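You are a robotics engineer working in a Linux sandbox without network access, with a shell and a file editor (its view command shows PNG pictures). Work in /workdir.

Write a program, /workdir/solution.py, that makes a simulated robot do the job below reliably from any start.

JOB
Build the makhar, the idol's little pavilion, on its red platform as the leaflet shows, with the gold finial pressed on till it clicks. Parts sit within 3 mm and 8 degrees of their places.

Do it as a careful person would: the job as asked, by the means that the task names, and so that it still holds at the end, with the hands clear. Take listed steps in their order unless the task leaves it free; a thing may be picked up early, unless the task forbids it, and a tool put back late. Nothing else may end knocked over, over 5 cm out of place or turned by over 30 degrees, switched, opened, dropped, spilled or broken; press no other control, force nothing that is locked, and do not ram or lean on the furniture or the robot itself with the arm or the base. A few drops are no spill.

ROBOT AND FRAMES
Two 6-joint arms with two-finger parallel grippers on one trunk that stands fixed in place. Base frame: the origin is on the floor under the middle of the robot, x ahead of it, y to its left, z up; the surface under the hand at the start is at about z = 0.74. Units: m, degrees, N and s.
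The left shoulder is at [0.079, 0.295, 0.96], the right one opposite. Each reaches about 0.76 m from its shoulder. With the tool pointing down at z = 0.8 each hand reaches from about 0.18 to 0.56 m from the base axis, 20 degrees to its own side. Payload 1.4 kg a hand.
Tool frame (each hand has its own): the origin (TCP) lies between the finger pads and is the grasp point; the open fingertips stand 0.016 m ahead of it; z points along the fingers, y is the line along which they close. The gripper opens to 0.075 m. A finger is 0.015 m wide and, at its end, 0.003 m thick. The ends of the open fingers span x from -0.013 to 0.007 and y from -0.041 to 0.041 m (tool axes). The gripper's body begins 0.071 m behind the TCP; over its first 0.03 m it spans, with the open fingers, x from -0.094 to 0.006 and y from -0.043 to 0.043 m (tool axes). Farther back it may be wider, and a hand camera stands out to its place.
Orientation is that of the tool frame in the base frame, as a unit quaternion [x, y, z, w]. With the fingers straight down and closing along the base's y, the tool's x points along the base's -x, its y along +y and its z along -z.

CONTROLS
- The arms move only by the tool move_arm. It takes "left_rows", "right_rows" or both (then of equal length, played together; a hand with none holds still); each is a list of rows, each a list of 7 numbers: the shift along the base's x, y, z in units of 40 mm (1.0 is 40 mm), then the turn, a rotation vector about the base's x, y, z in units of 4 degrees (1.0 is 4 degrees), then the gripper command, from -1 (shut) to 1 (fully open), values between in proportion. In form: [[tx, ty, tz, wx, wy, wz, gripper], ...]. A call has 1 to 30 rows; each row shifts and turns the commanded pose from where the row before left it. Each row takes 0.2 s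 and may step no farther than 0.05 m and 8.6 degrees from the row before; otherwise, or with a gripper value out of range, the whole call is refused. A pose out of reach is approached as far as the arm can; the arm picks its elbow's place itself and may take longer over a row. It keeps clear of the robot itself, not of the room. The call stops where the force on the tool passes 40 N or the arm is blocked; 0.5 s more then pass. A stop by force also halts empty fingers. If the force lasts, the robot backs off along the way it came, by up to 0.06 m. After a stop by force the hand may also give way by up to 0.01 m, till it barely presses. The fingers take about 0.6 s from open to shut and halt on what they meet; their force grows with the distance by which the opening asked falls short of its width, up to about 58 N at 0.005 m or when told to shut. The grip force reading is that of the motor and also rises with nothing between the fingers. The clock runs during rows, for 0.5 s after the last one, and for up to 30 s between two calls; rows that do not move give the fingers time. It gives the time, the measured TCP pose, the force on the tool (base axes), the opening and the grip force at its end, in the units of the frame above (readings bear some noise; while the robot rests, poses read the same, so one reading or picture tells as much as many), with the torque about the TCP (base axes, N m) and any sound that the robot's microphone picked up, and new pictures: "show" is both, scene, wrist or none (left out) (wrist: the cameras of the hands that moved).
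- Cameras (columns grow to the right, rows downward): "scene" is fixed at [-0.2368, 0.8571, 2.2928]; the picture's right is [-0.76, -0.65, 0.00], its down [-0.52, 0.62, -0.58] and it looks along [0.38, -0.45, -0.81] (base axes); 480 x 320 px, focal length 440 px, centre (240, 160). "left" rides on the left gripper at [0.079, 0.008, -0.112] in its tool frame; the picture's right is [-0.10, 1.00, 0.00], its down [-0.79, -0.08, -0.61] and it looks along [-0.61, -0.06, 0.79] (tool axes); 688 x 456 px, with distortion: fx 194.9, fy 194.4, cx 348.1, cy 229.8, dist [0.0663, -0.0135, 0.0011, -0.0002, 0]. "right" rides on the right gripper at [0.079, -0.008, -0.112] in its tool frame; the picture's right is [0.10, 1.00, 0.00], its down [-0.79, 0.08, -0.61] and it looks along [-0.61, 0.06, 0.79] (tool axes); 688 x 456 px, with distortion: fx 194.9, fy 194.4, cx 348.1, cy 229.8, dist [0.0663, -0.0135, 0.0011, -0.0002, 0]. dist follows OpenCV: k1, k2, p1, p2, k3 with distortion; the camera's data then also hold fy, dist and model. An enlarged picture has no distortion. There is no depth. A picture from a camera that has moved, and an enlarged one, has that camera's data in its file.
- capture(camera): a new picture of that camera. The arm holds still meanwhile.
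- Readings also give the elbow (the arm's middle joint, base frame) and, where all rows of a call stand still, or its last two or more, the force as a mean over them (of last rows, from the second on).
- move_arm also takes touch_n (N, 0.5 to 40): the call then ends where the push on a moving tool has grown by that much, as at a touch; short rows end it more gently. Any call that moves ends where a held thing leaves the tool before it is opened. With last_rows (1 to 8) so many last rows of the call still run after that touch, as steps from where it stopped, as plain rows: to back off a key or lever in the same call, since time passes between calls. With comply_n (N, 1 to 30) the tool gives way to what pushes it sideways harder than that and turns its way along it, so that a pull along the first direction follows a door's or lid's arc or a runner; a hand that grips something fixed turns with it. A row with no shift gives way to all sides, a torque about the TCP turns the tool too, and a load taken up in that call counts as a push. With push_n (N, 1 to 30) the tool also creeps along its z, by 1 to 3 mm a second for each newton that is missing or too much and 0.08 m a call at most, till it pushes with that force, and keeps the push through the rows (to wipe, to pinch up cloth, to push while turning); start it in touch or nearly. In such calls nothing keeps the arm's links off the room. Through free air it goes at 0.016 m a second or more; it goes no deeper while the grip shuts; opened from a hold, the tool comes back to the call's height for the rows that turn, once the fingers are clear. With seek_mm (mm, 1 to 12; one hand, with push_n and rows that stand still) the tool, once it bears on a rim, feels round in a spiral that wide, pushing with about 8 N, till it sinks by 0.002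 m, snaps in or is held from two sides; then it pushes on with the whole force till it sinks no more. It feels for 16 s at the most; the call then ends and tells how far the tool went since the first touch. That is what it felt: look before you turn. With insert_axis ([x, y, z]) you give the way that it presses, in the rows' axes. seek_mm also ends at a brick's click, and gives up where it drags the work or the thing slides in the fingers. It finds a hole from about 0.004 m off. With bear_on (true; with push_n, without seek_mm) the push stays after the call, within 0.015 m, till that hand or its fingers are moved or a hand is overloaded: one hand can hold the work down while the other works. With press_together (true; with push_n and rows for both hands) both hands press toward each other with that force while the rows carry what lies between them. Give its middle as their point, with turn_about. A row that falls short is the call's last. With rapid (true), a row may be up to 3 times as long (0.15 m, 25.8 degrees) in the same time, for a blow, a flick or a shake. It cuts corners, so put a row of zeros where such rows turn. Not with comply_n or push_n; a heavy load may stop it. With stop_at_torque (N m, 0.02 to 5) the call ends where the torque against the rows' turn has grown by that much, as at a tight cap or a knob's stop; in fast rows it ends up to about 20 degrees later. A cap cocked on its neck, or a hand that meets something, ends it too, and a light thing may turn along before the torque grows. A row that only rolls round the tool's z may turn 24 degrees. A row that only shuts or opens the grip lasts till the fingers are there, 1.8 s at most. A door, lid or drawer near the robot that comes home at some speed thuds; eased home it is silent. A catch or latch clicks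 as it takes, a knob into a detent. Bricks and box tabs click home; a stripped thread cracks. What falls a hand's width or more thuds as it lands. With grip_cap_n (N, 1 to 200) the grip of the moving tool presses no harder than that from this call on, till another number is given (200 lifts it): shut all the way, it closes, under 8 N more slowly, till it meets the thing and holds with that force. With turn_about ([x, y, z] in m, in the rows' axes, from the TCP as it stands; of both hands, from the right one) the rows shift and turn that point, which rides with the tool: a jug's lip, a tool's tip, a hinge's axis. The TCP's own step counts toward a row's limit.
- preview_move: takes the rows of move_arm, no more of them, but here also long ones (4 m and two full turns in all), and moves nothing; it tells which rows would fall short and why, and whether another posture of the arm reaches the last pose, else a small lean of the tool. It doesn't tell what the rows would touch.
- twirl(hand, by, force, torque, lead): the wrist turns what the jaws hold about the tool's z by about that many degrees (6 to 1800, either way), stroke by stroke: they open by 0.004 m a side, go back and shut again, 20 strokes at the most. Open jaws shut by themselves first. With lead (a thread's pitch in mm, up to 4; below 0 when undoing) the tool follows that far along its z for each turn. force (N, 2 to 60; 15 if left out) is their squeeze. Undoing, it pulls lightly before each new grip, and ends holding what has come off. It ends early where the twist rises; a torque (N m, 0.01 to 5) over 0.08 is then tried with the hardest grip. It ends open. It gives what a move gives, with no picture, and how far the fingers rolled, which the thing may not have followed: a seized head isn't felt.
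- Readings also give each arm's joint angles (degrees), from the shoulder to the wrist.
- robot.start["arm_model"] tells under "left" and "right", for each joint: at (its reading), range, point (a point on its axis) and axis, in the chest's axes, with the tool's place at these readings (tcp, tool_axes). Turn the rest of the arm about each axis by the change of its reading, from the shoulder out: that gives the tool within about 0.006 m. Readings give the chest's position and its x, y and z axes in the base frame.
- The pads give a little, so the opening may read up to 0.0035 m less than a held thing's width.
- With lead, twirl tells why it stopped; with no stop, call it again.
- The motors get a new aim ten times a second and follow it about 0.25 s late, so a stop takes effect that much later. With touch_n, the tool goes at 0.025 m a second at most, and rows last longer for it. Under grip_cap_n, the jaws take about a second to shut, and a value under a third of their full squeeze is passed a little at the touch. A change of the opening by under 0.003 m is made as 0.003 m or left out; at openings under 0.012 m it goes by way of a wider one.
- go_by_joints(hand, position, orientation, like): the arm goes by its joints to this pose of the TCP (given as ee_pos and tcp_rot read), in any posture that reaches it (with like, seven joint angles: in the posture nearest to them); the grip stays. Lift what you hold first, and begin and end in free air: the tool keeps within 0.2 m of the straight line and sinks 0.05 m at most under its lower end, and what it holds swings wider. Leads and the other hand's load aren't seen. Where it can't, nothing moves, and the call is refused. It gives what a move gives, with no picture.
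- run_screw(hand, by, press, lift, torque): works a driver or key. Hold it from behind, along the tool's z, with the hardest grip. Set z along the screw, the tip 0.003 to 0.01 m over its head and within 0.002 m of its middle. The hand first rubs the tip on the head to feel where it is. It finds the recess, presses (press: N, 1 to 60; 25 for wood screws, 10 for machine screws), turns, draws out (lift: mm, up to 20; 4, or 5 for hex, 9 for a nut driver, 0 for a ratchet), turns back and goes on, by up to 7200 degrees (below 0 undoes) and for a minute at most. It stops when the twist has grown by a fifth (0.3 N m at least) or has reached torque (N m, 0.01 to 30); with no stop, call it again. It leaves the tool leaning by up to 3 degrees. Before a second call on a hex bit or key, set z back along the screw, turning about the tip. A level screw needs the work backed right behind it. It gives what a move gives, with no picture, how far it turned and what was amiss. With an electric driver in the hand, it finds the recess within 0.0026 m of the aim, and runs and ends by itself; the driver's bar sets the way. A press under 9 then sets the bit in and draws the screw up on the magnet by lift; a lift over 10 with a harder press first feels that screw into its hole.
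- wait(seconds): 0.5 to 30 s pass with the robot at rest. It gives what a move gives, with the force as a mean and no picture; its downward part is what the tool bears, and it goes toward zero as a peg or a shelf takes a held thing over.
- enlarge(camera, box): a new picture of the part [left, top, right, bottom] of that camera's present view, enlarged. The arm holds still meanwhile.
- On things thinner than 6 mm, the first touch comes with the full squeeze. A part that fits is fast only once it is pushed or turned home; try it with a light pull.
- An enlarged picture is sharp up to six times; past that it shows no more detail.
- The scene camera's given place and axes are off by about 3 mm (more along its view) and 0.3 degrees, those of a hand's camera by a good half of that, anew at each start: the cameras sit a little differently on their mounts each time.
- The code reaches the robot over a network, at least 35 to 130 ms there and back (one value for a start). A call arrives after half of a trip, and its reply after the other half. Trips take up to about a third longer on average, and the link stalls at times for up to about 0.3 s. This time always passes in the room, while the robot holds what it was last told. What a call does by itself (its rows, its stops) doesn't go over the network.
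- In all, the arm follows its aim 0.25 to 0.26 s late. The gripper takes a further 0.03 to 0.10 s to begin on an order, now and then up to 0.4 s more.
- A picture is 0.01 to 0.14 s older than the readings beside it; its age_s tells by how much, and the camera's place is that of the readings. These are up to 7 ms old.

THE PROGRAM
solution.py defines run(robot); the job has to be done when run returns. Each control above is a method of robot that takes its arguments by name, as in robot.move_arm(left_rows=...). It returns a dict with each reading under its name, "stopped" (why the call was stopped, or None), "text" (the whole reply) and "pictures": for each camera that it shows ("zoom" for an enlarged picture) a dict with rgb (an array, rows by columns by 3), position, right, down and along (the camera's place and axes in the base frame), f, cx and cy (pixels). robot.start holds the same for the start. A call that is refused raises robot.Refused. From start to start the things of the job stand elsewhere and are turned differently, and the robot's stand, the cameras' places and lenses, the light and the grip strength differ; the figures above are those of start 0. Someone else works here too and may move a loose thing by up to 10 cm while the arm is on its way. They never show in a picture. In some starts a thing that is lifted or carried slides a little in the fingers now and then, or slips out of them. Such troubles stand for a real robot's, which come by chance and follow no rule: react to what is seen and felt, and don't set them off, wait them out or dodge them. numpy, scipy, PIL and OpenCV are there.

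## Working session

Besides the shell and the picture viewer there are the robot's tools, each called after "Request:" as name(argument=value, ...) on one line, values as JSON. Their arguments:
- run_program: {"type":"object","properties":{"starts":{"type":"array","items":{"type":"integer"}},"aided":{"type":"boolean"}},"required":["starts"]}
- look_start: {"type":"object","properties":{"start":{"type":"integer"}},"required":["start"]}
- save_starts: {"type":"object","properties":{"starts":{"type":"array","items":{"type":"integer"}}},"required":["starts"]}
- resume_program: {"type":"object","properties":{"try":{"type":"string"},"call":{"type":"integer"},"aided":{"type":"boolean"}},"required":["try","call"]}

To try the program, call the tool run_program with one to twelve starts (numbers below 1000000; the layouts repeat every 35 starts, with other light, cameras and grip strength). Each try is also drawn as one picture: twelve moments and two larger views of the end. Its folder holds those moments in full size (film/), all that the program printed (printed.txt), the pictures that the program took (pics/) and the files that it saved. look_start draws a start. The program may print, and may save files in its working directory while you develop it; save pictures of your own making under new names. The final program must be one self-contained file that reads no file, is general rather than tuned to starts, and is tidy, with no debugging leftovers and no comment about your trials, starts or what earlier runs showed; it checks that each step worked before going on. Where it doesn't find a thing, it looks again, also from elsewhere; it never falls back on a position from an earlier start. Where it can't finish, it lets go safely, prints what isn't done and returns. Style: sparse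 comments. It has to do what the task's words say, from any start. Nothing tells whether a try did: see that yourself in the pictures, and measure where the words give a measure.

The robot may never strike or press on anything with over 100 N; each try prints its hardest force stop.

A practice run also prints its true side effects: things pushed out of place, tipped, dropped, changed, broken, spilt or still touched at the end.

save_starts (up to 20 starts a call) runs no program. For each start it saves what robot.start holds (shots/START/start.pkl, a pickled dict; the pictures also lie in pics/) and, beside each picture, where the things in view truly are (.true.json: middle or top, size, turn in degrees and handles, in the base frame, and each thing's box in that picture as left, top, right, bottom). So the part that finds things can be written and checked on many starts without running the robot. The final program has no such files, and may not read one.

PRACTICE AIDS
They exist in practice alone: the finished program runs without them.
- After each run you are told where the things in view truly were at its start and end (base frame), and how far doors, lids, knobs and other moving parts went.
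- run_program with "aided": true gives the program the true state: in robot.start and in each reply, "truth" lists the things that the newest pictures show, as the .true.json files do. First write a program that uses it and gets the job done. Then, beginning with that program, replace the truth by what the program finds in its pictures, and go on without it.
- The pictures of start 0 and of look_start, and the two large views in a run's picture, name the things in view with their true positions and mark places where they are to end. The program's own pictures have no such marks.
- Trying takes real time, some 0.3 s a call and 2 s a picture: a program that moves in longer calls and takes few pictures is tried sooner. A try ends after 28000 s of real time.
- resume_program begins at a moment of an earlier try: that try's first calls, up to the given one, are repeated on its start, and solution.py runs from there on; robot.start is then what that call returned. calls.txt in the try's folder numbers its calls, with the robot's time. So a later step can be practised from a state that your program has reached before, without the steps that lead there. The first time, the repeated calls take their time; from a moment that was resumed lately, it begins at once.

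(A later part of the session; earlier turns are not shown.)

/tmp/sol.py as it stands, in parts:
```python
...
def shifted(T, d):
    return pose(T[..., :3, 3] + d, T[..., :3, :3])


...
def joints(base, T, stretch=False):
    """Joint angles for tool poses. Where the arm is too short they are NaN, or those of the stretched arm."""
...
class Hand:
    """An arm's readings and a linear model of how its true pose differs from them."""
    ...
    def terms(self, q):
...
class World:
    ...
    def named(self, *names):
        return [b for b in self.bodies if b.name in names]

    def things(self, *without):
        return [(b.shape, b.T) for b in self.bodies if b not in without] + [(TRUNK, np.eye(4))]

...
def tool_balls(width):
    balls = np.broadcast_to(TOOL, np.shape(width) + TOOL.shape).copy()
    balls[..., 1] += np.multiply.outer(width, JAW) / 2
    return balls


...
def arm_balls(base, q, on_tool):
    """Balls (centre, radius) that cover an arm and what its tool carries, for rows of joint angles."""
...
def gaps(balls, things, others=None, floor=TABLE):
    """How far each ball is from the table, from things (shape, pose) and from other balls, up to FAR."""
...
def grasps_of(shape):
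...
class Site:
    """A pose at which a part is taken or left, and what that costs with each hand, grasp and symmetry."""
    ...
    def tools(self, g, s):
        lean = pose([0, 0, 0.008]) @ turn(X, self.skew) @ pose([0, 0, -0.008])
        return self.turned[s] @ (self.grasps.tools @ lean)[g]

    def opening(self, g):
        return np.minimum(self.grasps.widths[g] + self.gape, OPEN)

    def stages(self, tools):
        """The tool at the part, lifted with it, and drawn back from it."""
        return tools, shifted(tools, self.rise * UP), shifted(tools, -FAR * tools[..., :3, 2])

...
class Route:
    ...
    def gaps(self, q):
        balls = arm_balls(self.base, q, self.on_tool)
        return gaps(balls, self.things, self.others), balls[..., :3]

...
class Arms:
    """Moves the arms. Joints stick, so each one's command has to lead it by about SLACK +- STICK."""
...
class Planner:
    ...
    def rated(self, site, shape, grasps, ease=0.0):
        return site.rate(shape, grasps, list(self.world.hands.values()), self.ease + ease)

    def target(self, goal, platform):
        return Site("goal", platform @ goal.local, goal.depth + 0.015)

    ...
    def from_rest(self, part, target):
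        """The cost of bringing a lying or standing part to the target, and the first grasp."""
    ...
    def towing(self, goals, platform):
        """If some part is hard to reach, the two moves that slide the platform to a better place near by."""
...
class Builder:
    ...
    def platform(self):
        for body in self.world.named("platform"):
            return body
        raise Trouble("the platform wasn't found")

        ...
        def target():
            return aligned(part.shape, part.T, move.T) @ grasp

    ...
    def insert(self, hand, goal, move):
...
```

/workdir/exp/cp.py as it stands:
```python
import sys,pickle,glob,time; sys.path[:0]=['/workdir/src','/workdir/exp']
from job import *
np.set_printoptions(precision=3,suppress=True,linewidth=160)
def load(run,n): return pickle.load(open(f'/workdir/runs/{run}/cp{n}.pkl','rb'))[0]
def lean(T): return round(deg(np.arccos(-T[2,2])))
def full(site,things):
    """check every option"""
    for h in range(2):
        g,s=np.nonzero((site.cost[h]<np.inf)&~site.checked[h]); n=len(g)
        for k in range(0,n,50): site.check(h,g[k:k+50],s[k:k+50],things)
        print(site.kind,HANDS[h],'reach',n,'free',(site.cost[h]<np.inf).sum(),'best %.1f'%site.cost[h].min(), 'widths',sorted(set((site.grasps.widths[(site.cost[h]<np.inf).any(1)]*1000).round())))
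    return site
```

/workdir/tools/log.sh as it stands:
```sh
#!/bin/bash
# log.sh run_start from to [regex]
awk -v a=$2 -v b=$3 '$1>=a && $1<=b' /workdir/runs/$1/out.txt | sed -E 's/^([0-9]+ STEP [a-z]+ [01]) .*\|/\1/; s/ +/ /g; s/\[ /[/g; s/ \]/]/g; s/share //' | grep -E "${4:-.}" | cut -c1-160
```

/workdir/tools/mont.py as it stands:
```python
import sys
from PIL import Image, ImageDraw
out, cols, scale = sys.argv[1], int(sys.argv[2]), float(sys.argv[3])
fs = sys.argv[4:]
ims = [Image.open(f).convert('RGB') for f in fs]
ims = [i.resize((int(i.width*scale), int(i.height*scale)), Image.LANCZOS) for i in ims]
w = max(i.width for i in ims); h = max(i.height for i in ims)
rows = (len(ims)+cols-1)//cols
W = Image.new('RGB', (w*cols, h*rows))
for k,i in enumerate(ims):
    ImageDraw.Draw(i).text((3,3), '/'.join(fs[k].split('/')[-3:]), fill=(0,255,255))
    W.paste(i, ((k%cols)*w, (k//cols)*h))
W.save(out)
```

View /tmp/a.png

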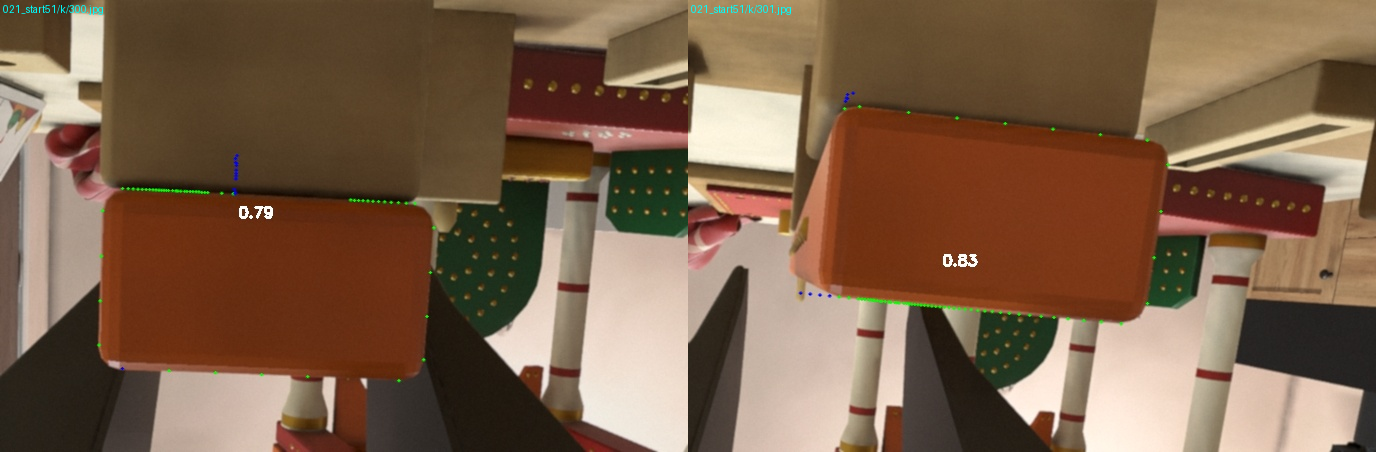

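```bash
cd /workdir; cat > tools/steps.py <<'EOF'
import sys,numpy as np
np.set_printoptions(precision=2,suppress=True,linewidth=200)
run,a,b=sys.argv[1],int(sys.argv[2]),int(sys.argv[3])
for l in open(f'/workdir/runs/{run}/out.txt'):
    w=l.split()
    if len(w)>3 and w[1]=='STEP' and a<=int(w[0])<=b:
        v=np.array(w[4:34],float).reshape(5,6)
        print(w[0],'q',v[0].round(0),'ahead',v[2],'d',v[3],'got-d',v[4]-v[3])
EOF
python tools/steps.py 021_start51 668 677; echo; python tools/steps.py 021_start36 640 649; echo; tools/log.sh 021_start46 290 308; python tools/steps.py 021_start46 296 306
```

```text
669 q [  5.  78.  27.  69.  58. -82.] ahead [ 0.26 -1.04  0.55 -0.66 -0.47  0.38] d [ 1.49 -1.8   3.01 -4.93 -0.22  2.07] got-d [ 0.06  2.41 -5.97  3.48 -0.14 -0.32]
671 q [  7.  78.  24.  67.  57. -81.] ahead [ 0.23 -2.49  2.36 -2.46  0.64  0.58] d [ 1.57 -2.81  9.55 -9.28  1.36  3.59] got-d [ 0.2  -0.91  0.05 -1.08  0.13  0.3 ]
672 q [  8.  75.  34.  57.  59. -77.] ahead [-0.31 -0.61  2.27 -0.86 -0.06 -0.22] d [-0.18  0.72  0.32  0.79 -0.01 -0.25] got-d [-0.13  0.09  0.39  0.74  0.17 -0.37]
673 q [  8.  76.  34.  58.  59. -77.] ahead [-0.18 -1.77  1.16 -2.28 -0.45  0.53] d [-0.04 -0.04 -0.38 -0.75 -0.18  0.31] got-d [ 0.    0.34 -2.65  0.64 -0.01 -0.17]
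674 q [  8.  76.  31.  58.  59. -77.] ahead [-0.21 -2.25  2.56 -2.44 -0.35  0.56] d [-0.06 -0.4   2.72 -0.67 -0.08  0.23] got-d [ 0.06 -0.27 -2.3  -0.09  0.36  0.11]
676 q [  8.  75.  32.  58.  59. -77.] ahead [-0.34 -0.61  1.67 -1.14  0.42 -0.17] d [-1.86  1.84 -6.01  7.67  0.36 -3.93] got-d [ 0.17  1.7  -4.02  1.87 -0.17  0.43]
677 q [  6.  79.  22.  67.  59. -80.] ahead [-0.38 -1.04  1.85 -1.44  0.47 -0.28] d [-2.04  1.83 -5.19  7.46  0.4  -4.52] got-d [ 0.   -2.64  7.26 -4.64 -0.35  0.92]

641 q [  -9.   68.   35.   88.   45. -102.] ahead [ 0.27 -0.47  0.58 -0.64  0.23  0.38] d [ 1.52 -0.02  4.73 -5.45  0.04  1.65] got-d [ 0.1  -0.74  0.39 -0.07 -0.01 -0.16]
643 q [  -7.   67.   40.   82.   45. -101.] ahead [ 0.2  -0.57  0.35 -0.61  0.47  0.48] d [ 1.54 -0.7   5.36 -5.73  0.26  2.22] got-d [ 0.04 -0.46 -0.09 -0.31  0.31  0.3 ]
644 q [ -6.  66.  45.  76.  46. -98.] ahead [-0.18  1.1   0.25  0.7  -0.61 -0.32] d [-0.04  0.42  0.17  0.28 -0.31 -0.29] got-d [-0.15  0.97 -1.19  1.43  0.24 -0.23]
645 q [ -6.  68.  44.  78.  46. -99.] ahead [ 0.13 -0.69  0.66 -0.85 -0.65  0.39] d [ 0.08 -0.94  1.2  -1.39 -0.23  0.23] got-d [ 0.1   0.56 -0.28  0.18  0.08  0.07]
646 q [ -6.  67.  45.  77.  46. -98.] ahead [-0.15 -0.8   0.67 -0.8  -0.53 -0.18] d [-0.03 -0.57  0.3  -0.23 -0.07 -0.07] got-d [-0.09  0.15  0.67 -0.8   0.08  0.07]
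648 q [ -6.  67.  46.  76.  46. -99.] ahead [-0.3   0.72 -0.57  0.59 -0.68 -0.35] d [-1.6   0.8  -4.76  5.55 -0.21 -2.23] got-d [ 0.12  0.42 -0.66  0.27  0.06  0.53]
649 q [  -7.   68.   41.   82.   46. -100.] ahead [-0.33  0.64 -0.41  0.53 -0.73 -0.48] d [-1.81  1.31 -5.85  6.14 -0.31 -2.73] got-d [ 0.07  0.48 -0.43  0.23  0.21  0.3 ]

290 LOOK right platform 0.50 n 300 q 0.84 s 2 [0.16 0.52 -0.66 0.08 -0.14 -0.03] #155
290 PLACED back panel [0.49 2.97] [-0.18 0.4 -0.22 2.97 0.01 0.01] 0
290 LEAN [0.49 2.97]
290 PICK back panel right rest [0.46 0.11 0.85] lean 38 grasp [-6.03 0. 90.93] [0.61 0. -0.79]
292 TRAVEL left 2 [0.26 0.44 1.03] [-0.49 -1.74 1.96 0.03 -0.33 -0.13] care 1
296 TRAVEL right 3 [0.44 0.1 0.88] [0.43 -2.53 2.04 0.37 0. -0.29] care 1
297 LOOK right back panel 0.90 n 78 q 0.59 s 36 [-2.39 5.06 2.04 -7.74 -0.81 -1.29] MISS #156
298 STEP right 0 [-0.28 -5.61 5.45 -0.27 -0.13 0.04]
299 LOOK right back panel 0.90 n 63 q 0.72 s 5 [0.78 7.46 -0.74 -7.66 -1.38 -0.18] MISS #157
300 STEP right 0 [1.72 -5.45 7.49 -0.56 -0.32 -0.07]
301 STEP right 0 [3.08 -3.05 7. -0.32 -0.43 -0.16]
302 STEP right 0 [2.88 -3.07 5.36 -0.26 -0.42 -0.37]
303 STEP right 0 [2.7 -2.79 4.86 -0.1 -0.4 -0.42]
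305 STEP right 0 [-0.48 -1.34 -14.69 -1.07 0.32 -0.54]
306 STEP right 0 [-2.62 3.82 -8.79 0.04 0.5 0.01]
306 TROUBLE the fingers don't get round the back panel
306 CHECKPOINT pillar real 610 cpu 124 sim 282
306 PLAN pillar [0.1, 0.1, 0.1, 0.1]
306 PICK pillar right rest [0.61 -0.2 0.87] lean 60 grasp [-4.96 -0. 95.4] [0.87 0. -0.5]
308 TRAVEL right 4 [0.57 -0.2 0.89] [-2.29 0.54 -2.13 0.19 0.36 -0.27] care 1
298 q [ 53.  44.  70.  33. -22.  40.] ahead [-0.25  0.61 -0.61 -0.63  0.5  -0.37] d [-0.77  4.11 -2.78 -1.52  0.32 -1.13] got-d [-0.3  -1.4   1.29  0.07  0.05 -0.47]
300 q [ 52.  47.  68.  31. -22.  38.] ahead [-0.07  1.45 -1.39 -0.67  0.49 -0.05] d [-0.52  4.33 -3.25 -1.35  0.47 -0.31] got-d [-0.34 -1.07  0.28  0.79 -0.39 -0.59]
301 q [ 51.  50.  65.  31. -22.  37.] ahead [ 0.52  1.75 -1.39 -0.89  0.59  0.82] d [ 0.34  1.07 -0.28 -0.79  0.39  0.59] got-d [-0.25 -0.52 -0.55  0.88 -0.39 -0.41]
302 q [ 51.  51.  64.  31. -22.  38.] ahead [ 0.57  1.84 -0.23 -1.12  0.69  0.92] d [ 0.31  0.52  0.55 -0.88  0.39  0.43] got-d [-0.28 -0.45 -0.31  0.61 -0.47 -0.17]
303 q [ 51.  51.  64.  30. -22.  38.] ahead [ 0.64  1.94 -0.19 -1.26  0.82  0.92] d [ 0.28  0.45  0.3  -0.61  0.47  0.19] got-d [-0.28 -0.48 -0.12  0.4  -0.43 -0.06]
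305 q [ 51.  51.  65.  30. -22.  38.] ahead [ 0.74  0.48 -0.09 -0.11 -0.12  0.99] d [ 0.92 -3.21  2.1   1.47 -0.46  0.88] got-d [ 0.31  1.49  0.24 -0.53 -0.82  0.43]
306 q [ 52.  49.  67.  31. -23.  39.] ahead [ 0.66  0.1  -0.15  0.03  1.08  0.87] d [ 0.82 -4.58  1.38  2.38  0.23  0.5 ] got-d [ 0.38  1.06 -0.06 -0.49  0.36  0.57]
```

```bash
cd /workdir
cat > /tmp/t.py <<'EOF'
from cp import *
B=load('021_start46',953); W=B.world
for b in W.bodies:
    if not b.placed: print(b.name,b.T[:3,3],b.T[:3,2])
print([h.root for h in B.hands])
f=W.named('finial')[0]; P=B.planner; th=W.things(f); G=grasps_of(f.shape)
for skew in (0,12,-12,24,-24):
  for gape in (.013,.007):
    print(skew,gape); s=full(P.rated(Site('rest',f.T,.03,0,skew,gape),f.shape,G),th)
full(P.rated(P.target(B.goals[-1],B.platform.T),f.shape,G),th)
EOF
PYTHONPATH=exp python /tmp/t.py 2>&1 | tail -50; python - <<'EOF'
import cv2
a=cv2.imread('/workdir/runs/021_start46/film.png'); print(a.shape)
import glob
f=sorted(glob.glob('/workdir/runs/021_start46/film/*'))[-1]; g=sorted(glob.glob('/workdir/runs/021_start51/film/*'))[-1]
a=cv2.imread(f);b=cv2.imread(g); print(a.shape); cv2.imwrite('/tmp/a.png',cv2.hconcat([a,b]))
EOF
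```

```text
Traceback (most recent call last):
  File "/tmp/t.py", line 1, in <module>
    from cp import *
  File "/workdir/exp/cp.py", line 2, in <module>
    from job import *
  File "/workdir/src/job.py", line 1, in <module>
    from plans import *
  File "/workdir/src/plans.py", line 1, in <module>
    from eyes import *
  File "/workdir/src/eyes.py", line 1, in <module>
    from arms import *
  File "/workdir/src/arms.py", line 1, in <module>
    from reach import *
  File "/workdir/src/reach.py", line 1, in <module>
    from world import *
  File "/workdir/src/world.py", line 1, in <module>
    from sight import *
  File "/workdir/src/sight.py", line 2, in <module>
    import cv2
ModuleNotFoundError: No module named 'cv2'
(1000, 1280, 3)
(400, 640, 3)
```

View /tmp/a.png

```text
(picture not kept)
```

```bash
cd /workdir/exp; sed -i '1i import sys; sys.path.insert(0,"/workdir/exp")' /tmp/t.py; python /tmp/t.py 2>&1 | tail -42 | grep -v "right reach 0"
```

```text
board [0.481 0.339 0.74 ] [ 0. -0.  1.]
rack [ 0.473 -0.232  0.74 ] [-0.  0.  1.]
platform [0.467 0.065 0.74 ] [-0.     0.001  1.   ]
leaflet [0.684 0.136 0.744] [0.015 0.029 0.999]
finial [0.402 0.175 0.756] [-0.909  0.148 -0.389]
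[array([0.054, 0.304, 0.961]), array([ 0.074, -0.302,  0.957])]
0 0.013
rest left reach 338 free 0 best inf widths []
rest right reach 195 free 0 best inf widths []
0 0.007
rest left reach 338 free 0 best inf widths []
rest right reach 195 free 0 best inf widths []
12 0.013
rest left reach 357 free 0 best inf widths []
rest right reach 220 free 0 best inf widths []
12 0.007
rest left reach 357 free 0 best inf widths []
rest right reach 220 free 0 best inf widths []
-12 0.013
rest left reach 365 free 0 best inf widths []
rest right reach 192 free 0 best inf widths []
-12 0.007
rest left reach 365 free 0 best inf widths []
rest right reach 192 free 0 best inf widths []
24 0.013
rest left reach 416 free 0 best inf widths []
rest right reach 257 free 0 best inf widths []
24 0.007
rest left reach 416 free 0 best inf widths []
rest right reach 257 free 0 best inf widths []
-24 0.013
rest left reach 424 free 0 best inf widths []
rest right reach 197 free 0 best inf widths []
-24 0.007
rest left reach 424 free 0 best inf widths []
rest right reach 197 free 0 best inf widths []
goal left reach 515 free 317 best 0.0 widths [np.float64(22.0)]
goal right reach 391 free 238 best 0.0 widths [np.float64(22.0)]
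```

```bash
cd /workdir/exp; cat >> cp.py <<'EOF'
def why(site,W,part,h=0,top=6):
    """the least bad options and what they hit"""
    g,s=np.nonzero(site.cost[h]<np.inf)
    if not len(g): print('no reach'); return
    at,lifted,back=site.stages(site.tools(g,s))
    q=joints(site.roots[h],np.stack([at,(at+back)/2,back,at,(at+lifted)/2,lifted]))
    balls=arm_balls(site.roots[h],np.nan_to_num(q),tool_balls(np.repeat([site.opening(g),site.grasps.widths[g]-MM],3,0)))
    bodies=[b for b in W.bodies if b is not part]
    G=np.array([gaps(balls,[(b.shape,b.T)],floor=0).min(0) for b in bodies]+[gaps(balls,[]).min(0),gaps(balls,[(TRUNK,np.eye(4))],floor=0).min(0)])
    names=[b.name for b in bodies]+['table','trunk']
    for k in np.argsort(-G.min((0,2)))[:top]:
        print('lean',lean(at[k]),'z',at[k][:3,2],'x',at[k][:3,0],[(names[j],round(G[j,k].min()/MM,1),(TOOL[G[j,k].argmin(),:3]/MM).round().tolist() if G[j,k].argmin()<len(TOOL) else 'link%d'%(G[j,k].argmin()-len(TOOL))) for j in np.argsort(G[:,k].min(1))[:2]])
EOF
cat > /tmp/t.py <<'EOF'
import sys; sys.path.insert(0,"/workdir/exp")
from cp import *
B=load('021_start46',953); W=B.world
f=W.named('finial')[0]; P=B.planner; th=W.things(f); G=grasps_of(f.shape)
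print(SHAPES['board'].hi,SHAPES['roof'].hi,B.platform.T[:3,0])
for skew in (0,12,-12,24,-24):
    print(skew); why(P.rated(Site('rest',f.T,.03,0,skew,.007),f.shape,G),W,f,0,3)
B=load('021_start46',102); W=B.world;P=B.planner; f=W.named('finial')[0]; print(f.T[:3,3],f.T[:3,2],B.platform.T[:3,3])
t=time.time(); print(P.from_rest(f,P.target(B.goals[-1],B.platform.T))[0],time.time()-t)
print(P.towing(B.goals,B.platform),[(round(c,1),(T-B.platform.T)[:2,3]) for c,T in P.options],time.time()-t)
EOF
python /tmp/t.py 2>&1 | sed 's/np.float64//g'
```

```text
[0.165 0.15  0.012] [0.102 0.079 0.084] [0.998 0.058 0.   ]
0
lean 27 z [-0.338 -0.302 -0.892] x [-0.887  0.418  0.194] [('board', (-3.6), [4.0, 2.0, 10.0]), ('table', (-0.5), [-6.0, 2.0, 14.0])]
lean 32 z [ 0.46  -0.273 -0.845] x [-0.857  0.113 -0.503] [('board', (-3.6), [4.0, 2.0, 10.0]), ('table', (1.7), [4.0, 2.0, 14.0])]
lean 25 z [ 0.344 -0.256 -0.903] x [-0.909  0.148 -0.389] [('board', (-3.8), [4.0, 2.0, 10.0]), ('table', (2.1), [4.0, 2.0, 14.0])]
12
lean 46 z [ 0.667 -0.261 -0.698] x [-0.69   0.137 -0.711] [('board', (-3.3), [4.0, 2.0, 10.0]), ('table', (2.7), [4.0, 2.0, 14.0])]
lean 39 z [ 0.573 -0.243 -0.783] x [-0.777  0.143 -0.613] [('board', (-3.3), [4.0, 2.0, 10.0]), ('table', (2.6), [4.0, 2.0, 14.0])]
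lean 31 z [ 0.469 -0.224 -0.854] x [-0.85   0.147 -0.505] [('board', (-3.4), [4.0, 2.0, 10.0]), ('table', (2.7), [4.0, 2.0, 14.0])]
-12
lean 27 z [ 0.332 -0.305 -0.893] x [-0.909  0.148 -0.389] [('board', (-4.0), [4.0, 2.0, 10.0]), ('table', (1.2), [4.0, 2.0, 14.0])]
lean 33 z [ 0.446 -0.32  -0.836] x [-0.866  0.082 -0.493] [('board', (-4.2), [4.0, 2.0, 6.0]), ('table', (0.7), [4.0, 2.0, 14.0])]
lean 33 z [ 0.446 -0.32  -0.836] x [-0.866  0.082 -0.493] [('board', (-4.3), [4.0, 2.0, 6.0]), ('table', (-3.0), [4.0, 2.0, 14.0])]
24
lean 21 z [-0.042 -0.35  -0.936] x [-0.991  0.137 -0.007] [('board', (-3.0), [4.0, 2.0, 6.0]), ('table', (1.4), [4.0, 2.0, 14.0])]
lean 51 z [ 0.732 -0.253 -0.633] x [-0.58   0.256 -0.773] [('board', (-3.0), [4.0, 2.0, 10.0]), ('table', (3.3), [4.0, -2.0, 14.0])]
lean 44 z [ 0.656 -0.224 -0.721] x [-0.681  0.235 -0.693] [('board', (-3.1), [4.0, 2.0, 10.0]), ('pillar', (2.6), [-78.0, -28.0, -84.0])]
-24
lean 43 z [ 0.676 -0.121 -0.727] x [-0.736 -0.052 -0.675] [('board', (-3.8), [3.0, 3.0, 1.0]), ('table', (-1.6), [4.0, 2.0, 14.0])]
lean 37 z [ 0.583 -0.123 -0.803] x [-0.808  0.015 -0.589] [('board', (-4.2), [4.0, 2.0, 6.0]), ('roof', (-4.1), 'link1')]
lean 28 z [ 0.318 -0.354 -0.879] x [-0.909  0.148 -0.389] [('board', (-4.2), [4.0, 2.0, 6.0]), ('table', (-3.0), [4.0, 2.0, 14.0])]
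[0.403 0.175 0.756] [-0.909  0.148 -0.39 ] [0.471 0.058 0.74 ]
inf 5.687321901321411
None [(20, array([0.04, 0.  ])), (20, array([0.035, 0.02 ])), (20, array([0.018, 0.031])), (20, array([0.   , 0.028])), (20, array([-0.016,  0.028])), (20, array([-0.035,  0.02 ])), (20, array([-0.04,  0.  ])), (20, array([-0.035, -0.02 ])), (20, array([-0.02 , -0.035])), (20, array([ 0.  , -0.04])), (20, array([ 0.02 , -0.035])), (20, array([ 0.035, -0.02 ]))] 117.02218866348267
```

```bash
cd /workdir; sed -n 150,292p src/shapes.py
```

```text
        for way in (-1, 1):
            angle = np.arctan2(eye[1], eye[0]) + way * np.arccos(c)
            out = np.hstack([np.cos(angle), np.sin(angle), 0 * angle])
            rows.append(columns(len(r), r * out + z * UP, nr * UP - nz * out, nr * out + nz * UP, paint, ANY))
        return np.vstack(rows)


POSTS = [(x, y) for y in (55, -55) for x in (-78, 78)]
DECK, PEG_AT = 28, (0, 5)


def make_platform():
    s = Shape("platform", RED, 3).block(box(102, 79.5, (0, DECK)), RED, 2.0)
    for x, y in POSTS:
        s.ring((x, y, DECK), 10.5, YELLOW, RED).ring((x, y, DECK), 7.3, RED, YELLOW)
    s.slot(54.4, 3.3, (0, 55, DECK), RED).slot(3.3, 32.4, (-78, 0, DECK), RED).slot(3.3, 32.4, (78, 0, DECK), RED)
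    s.step = 1.5
    return s.block(np.vstack([box(5, 5, (DECK, DECK + 7), PEG_AT), box(3.2, 3.2, [DECK + 10], PEG_AT)]), WOOD).done()


def make_seat():
    s = Shape("seat", YELLOW).block(box(26, 26, (0, 18)), YELLOW, 3.0).slot(5.5, 5.5, (0, 0, 0), YELLOW, -UP)
    for out in spokes(12):
        s.ring(16 * out + 18.2 * UP, 1.4, RED, YELLOW, 0.5 * UP)
    return s.done()


def make_panel():
    top = [(54 * np.cos(a), 75 + 45 * np.sin(a)) for a in np.linspace(0, np.pi, 13)]
    return Shape("back panel", GREEN, 3).block(plate([(-54, 0), (54, 0)] + top, 3), GREEN, 1.0).done()


def make_railing():
    outline = [(s * x, z) for x, z in ((32, 0), (32, 46), (20, 54)) for s in (-1, 1)]
    return Shape("railing", GREEN).block(plate(outline, 3), GREEN, 1.0).done()


def make_pillar():
    s = Shape("pillar", CREAM)
    s.lathe([(4.2, -16.8), (6, -13.7), (6, 0)], CREAM)
    s.lathe([(13.1, 0), (13.1, 7.7), (8.5, 16.8)], CREAM, [(0, 7, YELLOW)])
    s.lathe([(8.5, 16.8), (8.5, 130.6)], CREAM, [(21.3, 26.1, RED), (71.8, 76.6, RED), (120, 124.9, RED)])
    s.lathe([(8.5, 130.6), (12, 142.7), (12, 150)], CREAM, [(143, 149, YELLOW)])
    return s.lathe([(3.5, 150), (3.5, 190), (1.2, 195)], WOOD).done(True)


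def make_bar(name, paint, half, hole):
    s = Shape(name, paint, 3).block(box(half, 11, (0, 12)), paint, 1.5)
    for x in (-hole, hole):
        s.ring((x, 0, 12), 4, HOLE, paint).ring((x, 0, 0), 4, HOLE, paint, -UP)
    return s


def make_arch():
    s = make_bar("arch", ORANGE, 92, 78)
    curve = [(62, -41), (52, -41), (45, -30), (31, -18), (19, -12.3), (0, -3.5)]
    for (x0, z0), (x1, z1) in zip(curve, curve[1:]):
        for way in (-1, 1):
            s.block(plate([(way * x0, z0), (way * x1, z1), (way * x0, 1), (way * x1, 1)], 2.5), ORANGE)
    return s.done()


def make_roof():
    s = Shape("roof", RED, 4).block(box(102, 79, (0, 6)), RED, 1.5)
    for x, y in POSTS:
        s.ring((x, y, 6), 4, HOLE, RED).ring((x, y, 0), 4, HOLE, RED, -UP)
    s.step = 2
    return s.lathe([(25, 6), (25, 26)], YELLOW).lathe([(4, 26), (4, 81), (2.5, 84)], WOOD).done()


def make_dome(name, paint, profile, bore, through=False, bands=()):
    s = Shape(name, paint, 1.2).lathe(profile, paint, bands).ring((0, 0, 0), bore, HOLE, paint, -UP)
    return s.ring((0, 0, profile[-1][1]), bore, HOLE, paint) if through else s


RACK_PLACES = ([("pillar", 137, y, 30, 0) for y in (120, 40, -40, -120)]
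               + [("arch", x, 45, 58, 90) for x in (20, 76)] + [("beam", x, 50, 20, 90) for x in (-139, -85)]
               + [("railing", -35, y, 12, 90) for y in (100, 0)] + [("back panel", 10, -110, 12, 0)])


def make_rack():
    s = Shape("rack", WOOD, 6).block(box(165, 150, (0, 12)), WOOD, 1.5)
    for name, x, y, z, _ in RACK_PLACES:
        stands = {"pillar": [(17, 17, z, 0)], "arch": [(10, 10, z, 78), (10, 10, z, -78), (3, 3, z + 7, 78), (3, 3, z + 7, -78)],
                  "beam": [(15, 5, z + 3, 35), (15, 5, z + 3, -35)], "railing": [(9, 38, z + 12, 0)], "back panel": [(60, 9, z + 12, 0)]}
        for a, b, top, off in stands[name]:
            s.block(box(a, b, (12, top), (x, y + off)), WOOD, seen=False)
    return s.done()


def make_leaflet():
    slope = turn(X, 60)

    def on_sheet(points, out=0.0):
        return apply(slope, [(x, y, out) for x, y in points])

    sheet = on_sheet([(x, y) for x in (-211, 211) for y in (0, 299)])
    plan = [(78, 12), (165, 12), (165, 79), (78, 79)]
    s = Shape("leaflet", RED, 5).block(np.vstack([sheet, sheet * [1, 1, 0]]), CREAM, seen=False)
    s.block(np.vstack([on_sheet(plan), on_sheet(plan, 0.2)]), RED, seen=False)
    for drawing in (plan, [(-197, 210), (-197, 217), (-174, 233), (-126, 219), (-126, 212), (-146, 196)],
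                    [(-120, 182), (-120, 214), (-41, 216), (-41, 182)], [(41, 95), (41, 118), (62, 127), (200, 104), (200, 95)]):
        s.patch(on_sheet(drawing, 0.2), slope[:3, 2], RED, CREAM)
    return s.done()


SHAPES = {s.name: s for s in (
    make_platform(), make_seat(), make_panel(), make_railing(), make_pillar(), make_arch(), make_roof(), make_rack(),
    make_leaflet(), make_bar("beam", RED, 68, 55).done(),
    make_dome("corner dome", GOLD, [(11, 0), (12, 2.5), (12, 12.7), (9, 20.8), (2.9, 26)], 3.8, bands=[(3, 6, RED)])
    .lathe([(2.9, 26), (1, 32)], GOLD).done(True),
    make_dome("orange dome", ORANGE, [(26.8, 0), (29, 2), (29, 11.8), (25, 18.9), (17.3, 24)], 4.4, True).done(True),
    make_dome("green dome", GREEN, [(17, 0), (19, 1.9), (19, 11.8), (16.4, 16.9), (11.4, 22)], 4.4, True).done(True),
    make_dome("finial", GOLD, [(9, 0), (11, 3.4), (11, 15), (5, 21)], 4.4).lathe([(5, 21), (6, 26), (0.9, 38)], GOLD).done(True),
    Shape("board", WOOD, 6).block(box(165, 150, (0, 12)), WOOD, 1.5).done())}


def make_finger(way):
    cuts = [(16.7, -7, 6.3, 2.7), (-11, -29, 7, 7.3), (-38, -60, 8, 17.3), (-52, -93, 8, 23), (-74, -93, 8, 23)]
    s = Shape("finger", BLACK)
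    for pair in zip(cuts, cuts[1:]):
        s.block(np.array([[x, way * y, z] for z, *xs, t in pair for x in xs for y in (-0.8, t + 0.8)]), BLACK, seen=False)
    return s.done()


def make_jaws():
    """The outline that the open fingertips show to their own camera."""
    s = Shape("jaws", BLACK, 1).block(box(1, 1, (0, 1)), BLACK, seen=False)
    for way in (-1, 1):
        line = np.array([(-26, 0, -8.9), (-6, 0, 16), (5.6, 0, 16), (5.6, 2.7, 16), (6, 7.3, -11.3), (6.4, 11.3, -22)])
        s.patch((line + [0, 37.5, 0]) * [1, way, 1], unit([79, -38 * way, -120]), BLACK, ANY, closed=False)
    return s.done()


JAWS = make_jaws()
FINGERS = {way: make_finger(way) for way in (-1, 1)}
PALM = (Shape("palm", BLACK).block(box(52, 44, (-101, -63), (-44, 0)), BLACK, seen=False)
        .block(np.vstack([31 * spokes(8) + [-44, 0, z] for z in (-101, -270)]), BLACK, seen=False).done())
STALK = (Shape("stalk", BLACK).block(box(45, 8, (-130, -114), (30, 0)), BLACK, seen=False)
         .block(box(19, 22, (-141, -103), (87, 0)), BLACK, seen=False).done())
TRUNK = Shape("trunk", BLACK).block(box(172, 445, (785, 880)), BLACK, seen=False).block(box(100, 110, (0, 1700), (-100, 0)), BLACK, seen=False)
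for foot in BASE.values():
    TRUNK.block(np.vstack([foot / MM + 66 * spokes(8) + z * UP for z in (-90, 40)]), BLACK, seen=False).done()
```

```bash
cd /workdir; grep -E "finial" runs/021_start46/out.txt | grep "#" | cut -c1-150 | head; n=$(grep -E "finial" runs/021_start46/out.txt | grep -E "IDENT .*\] finial|LOOK .* finial" | grep -o "#[0-9]*" | tail -2 | tr -d '#'); python tools/mont.py /tmp/a.png 2 0.8 $(for k in $n; do echo runs/021_start46/k/$k.jpg; done)
```

```text
30 IDENT left [0.41 0.44 0.76] corner dome n 125 q 0.89 s 2 tilt 0 {'finial': 0.66, 'corner dome': 0.89} #22
31 IDENT left [0.65 0.45 0.75] corner dome n 90 q 0.82 s 0 tilt 2 {'finial': 0.66, 'corner dome': 0.82} #23
32 IDENT left [0.55 0.55 0.74] corner dome n 129 q 0.92 s 0 tilt 0 {'finial': 0.6, 'corner dome': 0.92} #24
33 IDENT left [0.33 0.54 0.74] corner dome n 137 q 0.84 s 3 tilt 0 {'finial': 0.49, 'corner dome': 0.84} #25
33 IDENT left [0.4  0.17 0.75] finial n 97 q 0.99 s 1 tilt 112 {'finial': 0.99, 'corner dome': 0.45} #26
49 LOOK right finial share 1.00 n 96 q 0.98 s 1 [ 0.12  0.12 -0.49 -0.33  0.43  0.99]  #45
68 LOOK left finial share 1.00 n 100 q 0.99 s 0 [ 0.18  0.3  -0.17 -0.05 -0.36 -0.01]  #65
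87 IDENT left [0.4  0.17 0.76] finial n 105 q 0.99 s 1 tilt 113 {'finial': 0.99, 'corner dome': 0.27} #75
92 IDENT left [0.4  0.44 0.76] corner dome n 128 q 0.86 s 2 tilt 0 {'finial': 0.57, 'corner dome': 0.86} #77
95 IDENT left [0.64 0.45 0.75] corner dome n 133 q 0.90 s 0 tilt 0 {'finial': 0.58, 'corner dome': 0.9} #78
```

View /tmp/a.png

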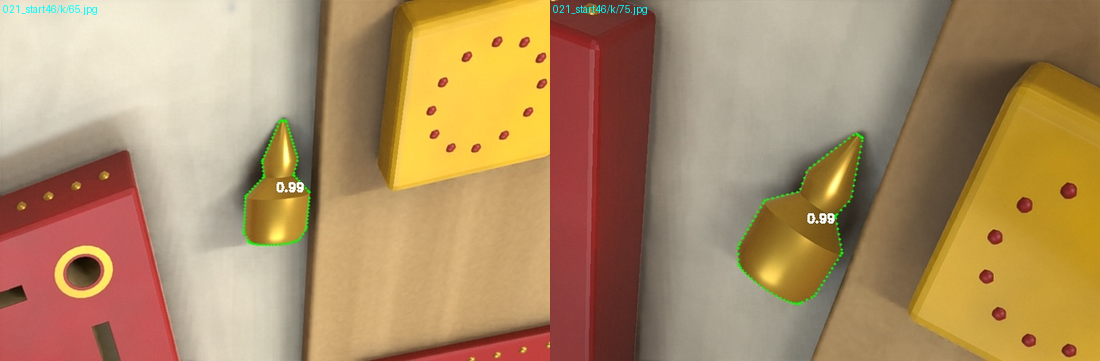

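```bash
cd /workdir/exp; cat > /tmp/t.py <<'EOF'
import sys; sys.path.insert(0,"/workdir/exp")
from cp import *
B=load('021_start51',665); W=B.world;P=B.planner
print([h.root for h in B.hands])
for b in W.bodies:
    if not b.placed: print(b.name,b.T[:3,3],b.T[:3,2],getattr(b.parent,'name',None))
a=[b for b in W.named('arch') if not b.placed][0]; G=grasps_of(a.shape); th=W.things(a)
for skew in (0,8,-8,12,-12,24,-24):
    print(skew); full(P.rated(Site('rest',a.T,.03,0,skew),a.shape,G),th)
d=max(W.named('corner dome'),key=lambda b:b.T[0,3]); G=grasps_of(d.shape); th=W.things(d,*W.named('roof'))
s=P.rated(Site('rest',d.T,.03,0,0),d.shape,G); W.bodies.remove(W.named('roof')[0]); why(s,W,d); full(s,th)
for dx in (.005,.01,.02,.03):
    print(dx); full(P.rated(Site('rest',shifted(d.T,-dx*X),.03,0,0),d.shape,G),th)
EOF
python /tmp/t.py 2>&1 | sed 's/np.float64//g' | grep -v "reach 0"
```

```text
[array([0.06, 0.3 , 0.96]), array([ 0.069, -0.304,  0.96 ])]
platform [0.468 0.125 0.74 ] [0.001 0.001 1.   ] None
board [0.526 0.396 0.74 ] [0. 0. 1.] None
rack [ 0.526 -0.175  0.74 ] [-0.001  0.     1.   ] None
arch [ 0.603 -0.13   0.798] [0.001 0.    1.   ] rack
roof [0.596 0.366 0.752] [ 0. -0.  1.] None
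orange dome [0.415 0.375 0.752] [0.005 0.002 1.   ] None
green dome [0.415 0.45  0.752] [0.005 0.008 1.   ] None
leaflet [0.738 0.138 0.746] [-0.    -0.007  1.   ] None
finial [0.48  0.288 0.763] [ 0.443 -0.897 -0.   ] None
corner dome [0.752 0.386 0.74 ] [ 0.017 -0.001  1.   ] None
corner dome [0.462 0.52  0.753] [-0.001 -0.     1.   ] None
corner dome [0.571 0.599 0.741] [-0.009 -0.005  1.   ] None
corner dome [0.434 0.609 0.74 ] [ 0.005 -0.003  1.   ] None
0
rest left reach 84 free 0 best inf widths []
rest right reach 27 free 2 best 1.7 widths [(22.0)]
8
rest left reach 39 free 6 best 1.6 widths [(12.0)]
rest right reach 101 free 62 best 0.1 widths [(12.0), (22.0)]
-8
rest left reach 59 free 6 best 1.6 widths [(12.0)]
rest right reach 112 free 57 best 0.2 widths [(12.0), (22.0)]
12
rest left reach 39 free 6 best 0.4 widths [(12.0)]
rest right reach 137 free 80 best 0.1 widths [(12.0), (22.0)]
-12
rest left reach 62 free 4 best 0.5 widths [(12.0)]
rest right reach 142 free 78 best 0.1 widths [(12.0), (22.0)]
24
rest left reach 32 free 5 best 0.1 widths [(12.0)]
rest right reach 174 free 117 best 0.0 widths [(12.0), (22.0)]
-24
rest left reach 64 free 3 best 0.7 widths [(12.0)]
rest right reach 166 free 87 best 0.1 widths [(12.0), (22.0)]
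lean 52 z [ 0.783  0.001 -0.622] x [-0.622  0.001 -0.783] [('board', (-8.6), [87.0, -7.0, -122.0]), ('table', (2.9), [87.0, -7.0, -122.0])]
lean 52 z [ 0.756  0.206 -0.621] x [-0.601 -0.157 -0.783] [('board', (-8.8), [87.0, -7.0, -122.0]), ('leaflet', (2.4), [1.0, -5.0, -20.0])]
lean 52 z [ 0.783  0.001 -0.622] x [-0.622  0.001 -0.783] [('board', (-11.1), [87.0, -7.0, -122.0]), ('table', (0.4), [87.0, -7.0, -122.0])]
lean 52 z [ 0.756  0.206 -0.621] x [-0.601 -0.157 -0.783] [('board', (-11.3), [87.0, -7.0, -122.0]), ('table', (0.2), [87.0, -7.0, -122.0])]
rest left reach 4 free 0 best inf widths []
0.005
rest left reach 4 free 0 best inf widths []
0.01
rest left reach 7 free 0 best inf widths []
0.02
rest left reach 7 free 0 best inf widths []
0.03
rest left reach 15 free 8 best 1.0 widths [(24.0)]
```

```bash
cd /workdir/exp; cat > /tmp/t.py <<'EOF'
import sys; sys.path.insert(0,"/workdir/exp")
from cp import *
import json,re
def truth(s):
    out={}
    for f in glob.glob(f'/workdir/shots/{s}/pics/*.true.json'):
        d=json.load(open(f)); d=d if isinstance(d,list) else d.get('things',d)
        for t in d:
            p=[v for k,v in t.items() if isinstance(v,list) and len(v)==3 and k!='size'][0]
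            out[(t['name'],tuple(p))]=1
    return list(out)
for s in (0,36,39,41,45,46,50,51,55):
    n=min(int(re.findall(r'cp(\d+)',f)[0]) for f in glob.glob(f'/workdir/runs/021_start{s}/cp*.pkl'))
    W=load(f'021_start{s}',n).world
    print(s,'roof',W.named('roof')[0].T[:2,3],[p for n,p in truth(s%35) if 'roof' in n],'dome',max((b.T[:2,3] for b in W.named('corner dome')),key=lambda p:p[0]),W.hands['left'].root)
print(sorted((max([(p[0],p[1]) for n,p in truth(s) if 'roof' in n],default=(0,0)),s) for s in range(35))[-14:])
print(sorted((max([(p[0],p[1]) for n,p in truth(s) if 'corner' in n or 'small' in n],default=(0,0)),s) for s in range(35))[-10:])
EOF
python /tmp/t.py 2>&1 | sed 's/np.float64//g'
```

```text
0 roof [0.543 0.316] [(0.543, 0.315, 0.794)] dome [0.682 0.297] [0.063 0.303 0.96 ]
36 roof [0.549 0.213] [(0.543, 0.215, 0.794)] dome [0.708 0.214] [0.058 0.301 0.96 ]
39 roof [0.548 0.167] [(0.543, 0.165, 0.794)] dome [0.701 0.266] [0.063 0.301 0.961]
41 roof [0.543 0.217] [(0.543, 0.215, 0.794)] dome [0.685 0.33 ] [0.06  0.303 0.961]
45 roof [0.539 0.201] [(0.543, 0.215, 0.794)] dome [0.678 0.2  ] [0.069 0.305 0.96 ]
46 roof [0.552 0.308] [(0.543, 0.315, 0.794)] dome [0.639 0.45 ] [0.055 0.304 0.96 ]
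50 roof [0.546 0.264] [(0.543, 0.265, 0.794)] dome [0.679 0.357] [0.072 0.297 0.959]
51 roof [0.596 0.365] [(0.593, 0.365, 0.794)] dome [0.751 0.384] [0.06  0.301 0.959]
55 roof [0.591 0.369] [(0.593, 0.365, 0.794)] dome [0.702 0.495] [0.063 0.299 0.958]
[((0.543, 0.265), 26), ((0.543, 0.315), 0), ((0.543, 0.315), 3), ((0.543, 0.315), 11), ((0.543, 0.315), 13), ((0.543, 0.315), 22), ((0.543, 0.365), 24), ((0.543, 0.365), 27), ((0.544, 0.425), 8), ((0.593, 0.265), 12), ((0.593, 0.265), 33), ((0.593, 0.315), 9), ((0.593, 0.365), 16), ((0.593, 0.365), 20)]
[((0.499, 0.359), 21), ((0.51, 0.558), 13), ((0.511, 0.608), 27), ((0.522, 0.572), 8), ((0.534, 0.359), 34), ((0.535, 0.422), 10), ((0.537, 0.555), 11), ((0.539, 0.445), 6), ((0.569, 0.598), 16), ((0.576, 0.45), 9)]
```

```bash
cd /workdir/exp
cat > servo5.py <<'EOF'
import sys; sys.path.insert(0,"/workdir/exp")
from cp import *
def data(pats=('020','021')):
    seqs=[]
    for f in sorted(sum((glob.glob(f'/workdir/runs/{p}_*/out.txt') for p in pats),[])):
        S={h:[] for h in HANDS}; held={h:None for h in HANDS}; part=None; who=None
        for l in open(f):
            w=l.split()
            if len(w)<3: continue
            if w[1]=='PICK': part=w[2]; who=[x for x in w if x in HANDS][0]
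            if w[1]=='WIDTH': held={h:None for h in HANDS}; held[who]=part
            if w[1] in('SEATED','CLICK','PLAN'): held={h:None for h in HANDS}
            if w[1]=='TRAVEL': S[w[2]].append(dict(travel=1,held=held[w[2]]))
            if w[1]=='STEP':
                q,lead,ahead,d,got=rad(np.array(w[4:34],float).reshape(5,6))
                H=Hand(w[2],None); t=H.terms(q+got)
                S[w[2]].append(dict(travel=0,touch=int(w[3]),q=q,lead=lead,ahead=ahead,d=d,got=got,after=ahead+d-got,J=t[:,6:12],held=held[w[2]],n=int(w[0]),run=f.split('/')[-2],hand=w[2]))
        seqs+=list(S.values())
    return seqs
if __name__=='__main__':
    seqs=data(); pickle.dump(seqs,open('/tmp/seqs.pkl','wb'))
    def score(ratio,r0,r1,k0,k1):
        E=[]
        for S in seqs:
            drag=np.zeros(6); n=0
            for s in S:
                if s['travel']: drag*=k1 if s['held'] else k0; n=0; continue
                if s['touch']: continue
                usual=Arms.SLACK+Arms.STICK*s['d']/(abs(s['d'])+rad(.05)); n+=1
                e=s['after']-usual-drag
                E.append(np.r_[(s['J']@e)[:3]/MM,deg(s['q'][2]),norm((s['J']@s['d'])[:3])/MM])
                if ratio is None: drag+=max(r0,r1/n)*(np.clip(e+drag,-rad(3),rad(3))-drag)
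                else:
                    b=np.linalg.inv(s['J'])[:,:3]*ratio*MM/rad(1)
                    drag=np.clip(drag+max(r0,r1/n)*np.linalg.solve(np.eye(6)+b@b.T,e),-rad(3),rad(3))
        E=np.array(E); f=lambda m:np.r_[np.minimum(norm(E[m,:2],axis=1),8).mean(),np.minimum(abs(E[m,2]),8).mean()]
        return len(E),f(E[:,3]>45),f(E[:,3]<=45),f(E[:,4]<6)
    for a in [(None,.25,.6,.3,.8),(1,.25,.6,.3,.8),(1.5,.25,.6,.3,.8),(2.5,.25,.6,.3,.8),(1.5,.15,.4,.3,.8),(1.5,.15,.4,.7,.9),(1.5,.15,.25,.9,.9),(1.5,.1,.1,1,1),(1.5,.03,.03,1,1),(1.5,0,0,0,0)]: print(a,*score(*a))
EOF
python servo5.py
```

```text
(None, 0.25, 0.6, 0.3, 0.8) 4153 [1.335 1.739] [1.438 2.6  ] [1.163 1.458]
(1, 0.25, 0.6, 0.3, 0.8) 4153 [1.342 1.739] [1.467 2.556] [1.177 1.449]
(1.5, 0.25, 0.6, 0.3, 0.8) 4153 [1.354 1.742] [1.494 2.546] [1.195 1.449]
(2.5, 0.25, 0.6, 0.3, 0.8) 4153 [1.39  1.754] [1.536 2.53 ] [1.236 1.462]
(1.5, 0.15, 0.4, 0.3, 0.8) 4153 [1.385 1.801] [1.523 2.562] [1.268 1.648]
(1.5, 0.15, 0.4, 0.7, 0.9) 4153 [1.368 1.803] [1.484 2.571] [1.252 1.648]
(1.5, 0.15, 0.25, 0.9, 0.9) 4153 [1.383 1.821] [1.468 2.568] [1.306 1.753]
(1.5, 0.1, 0.1, 1, 1) 4153 [1.432 1.866] [1.526 2.606] [1.406 1.931]
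(1.5, 0.03, 0.03, 1, 1) 4153 [1.484 1.914] [1.621 2.667] [1.561 2.181]
(1.5, 0, 0, 0, 0) 4153 [1.742 2.095] [1.813 2.96 ] [1.899 2.574]
```

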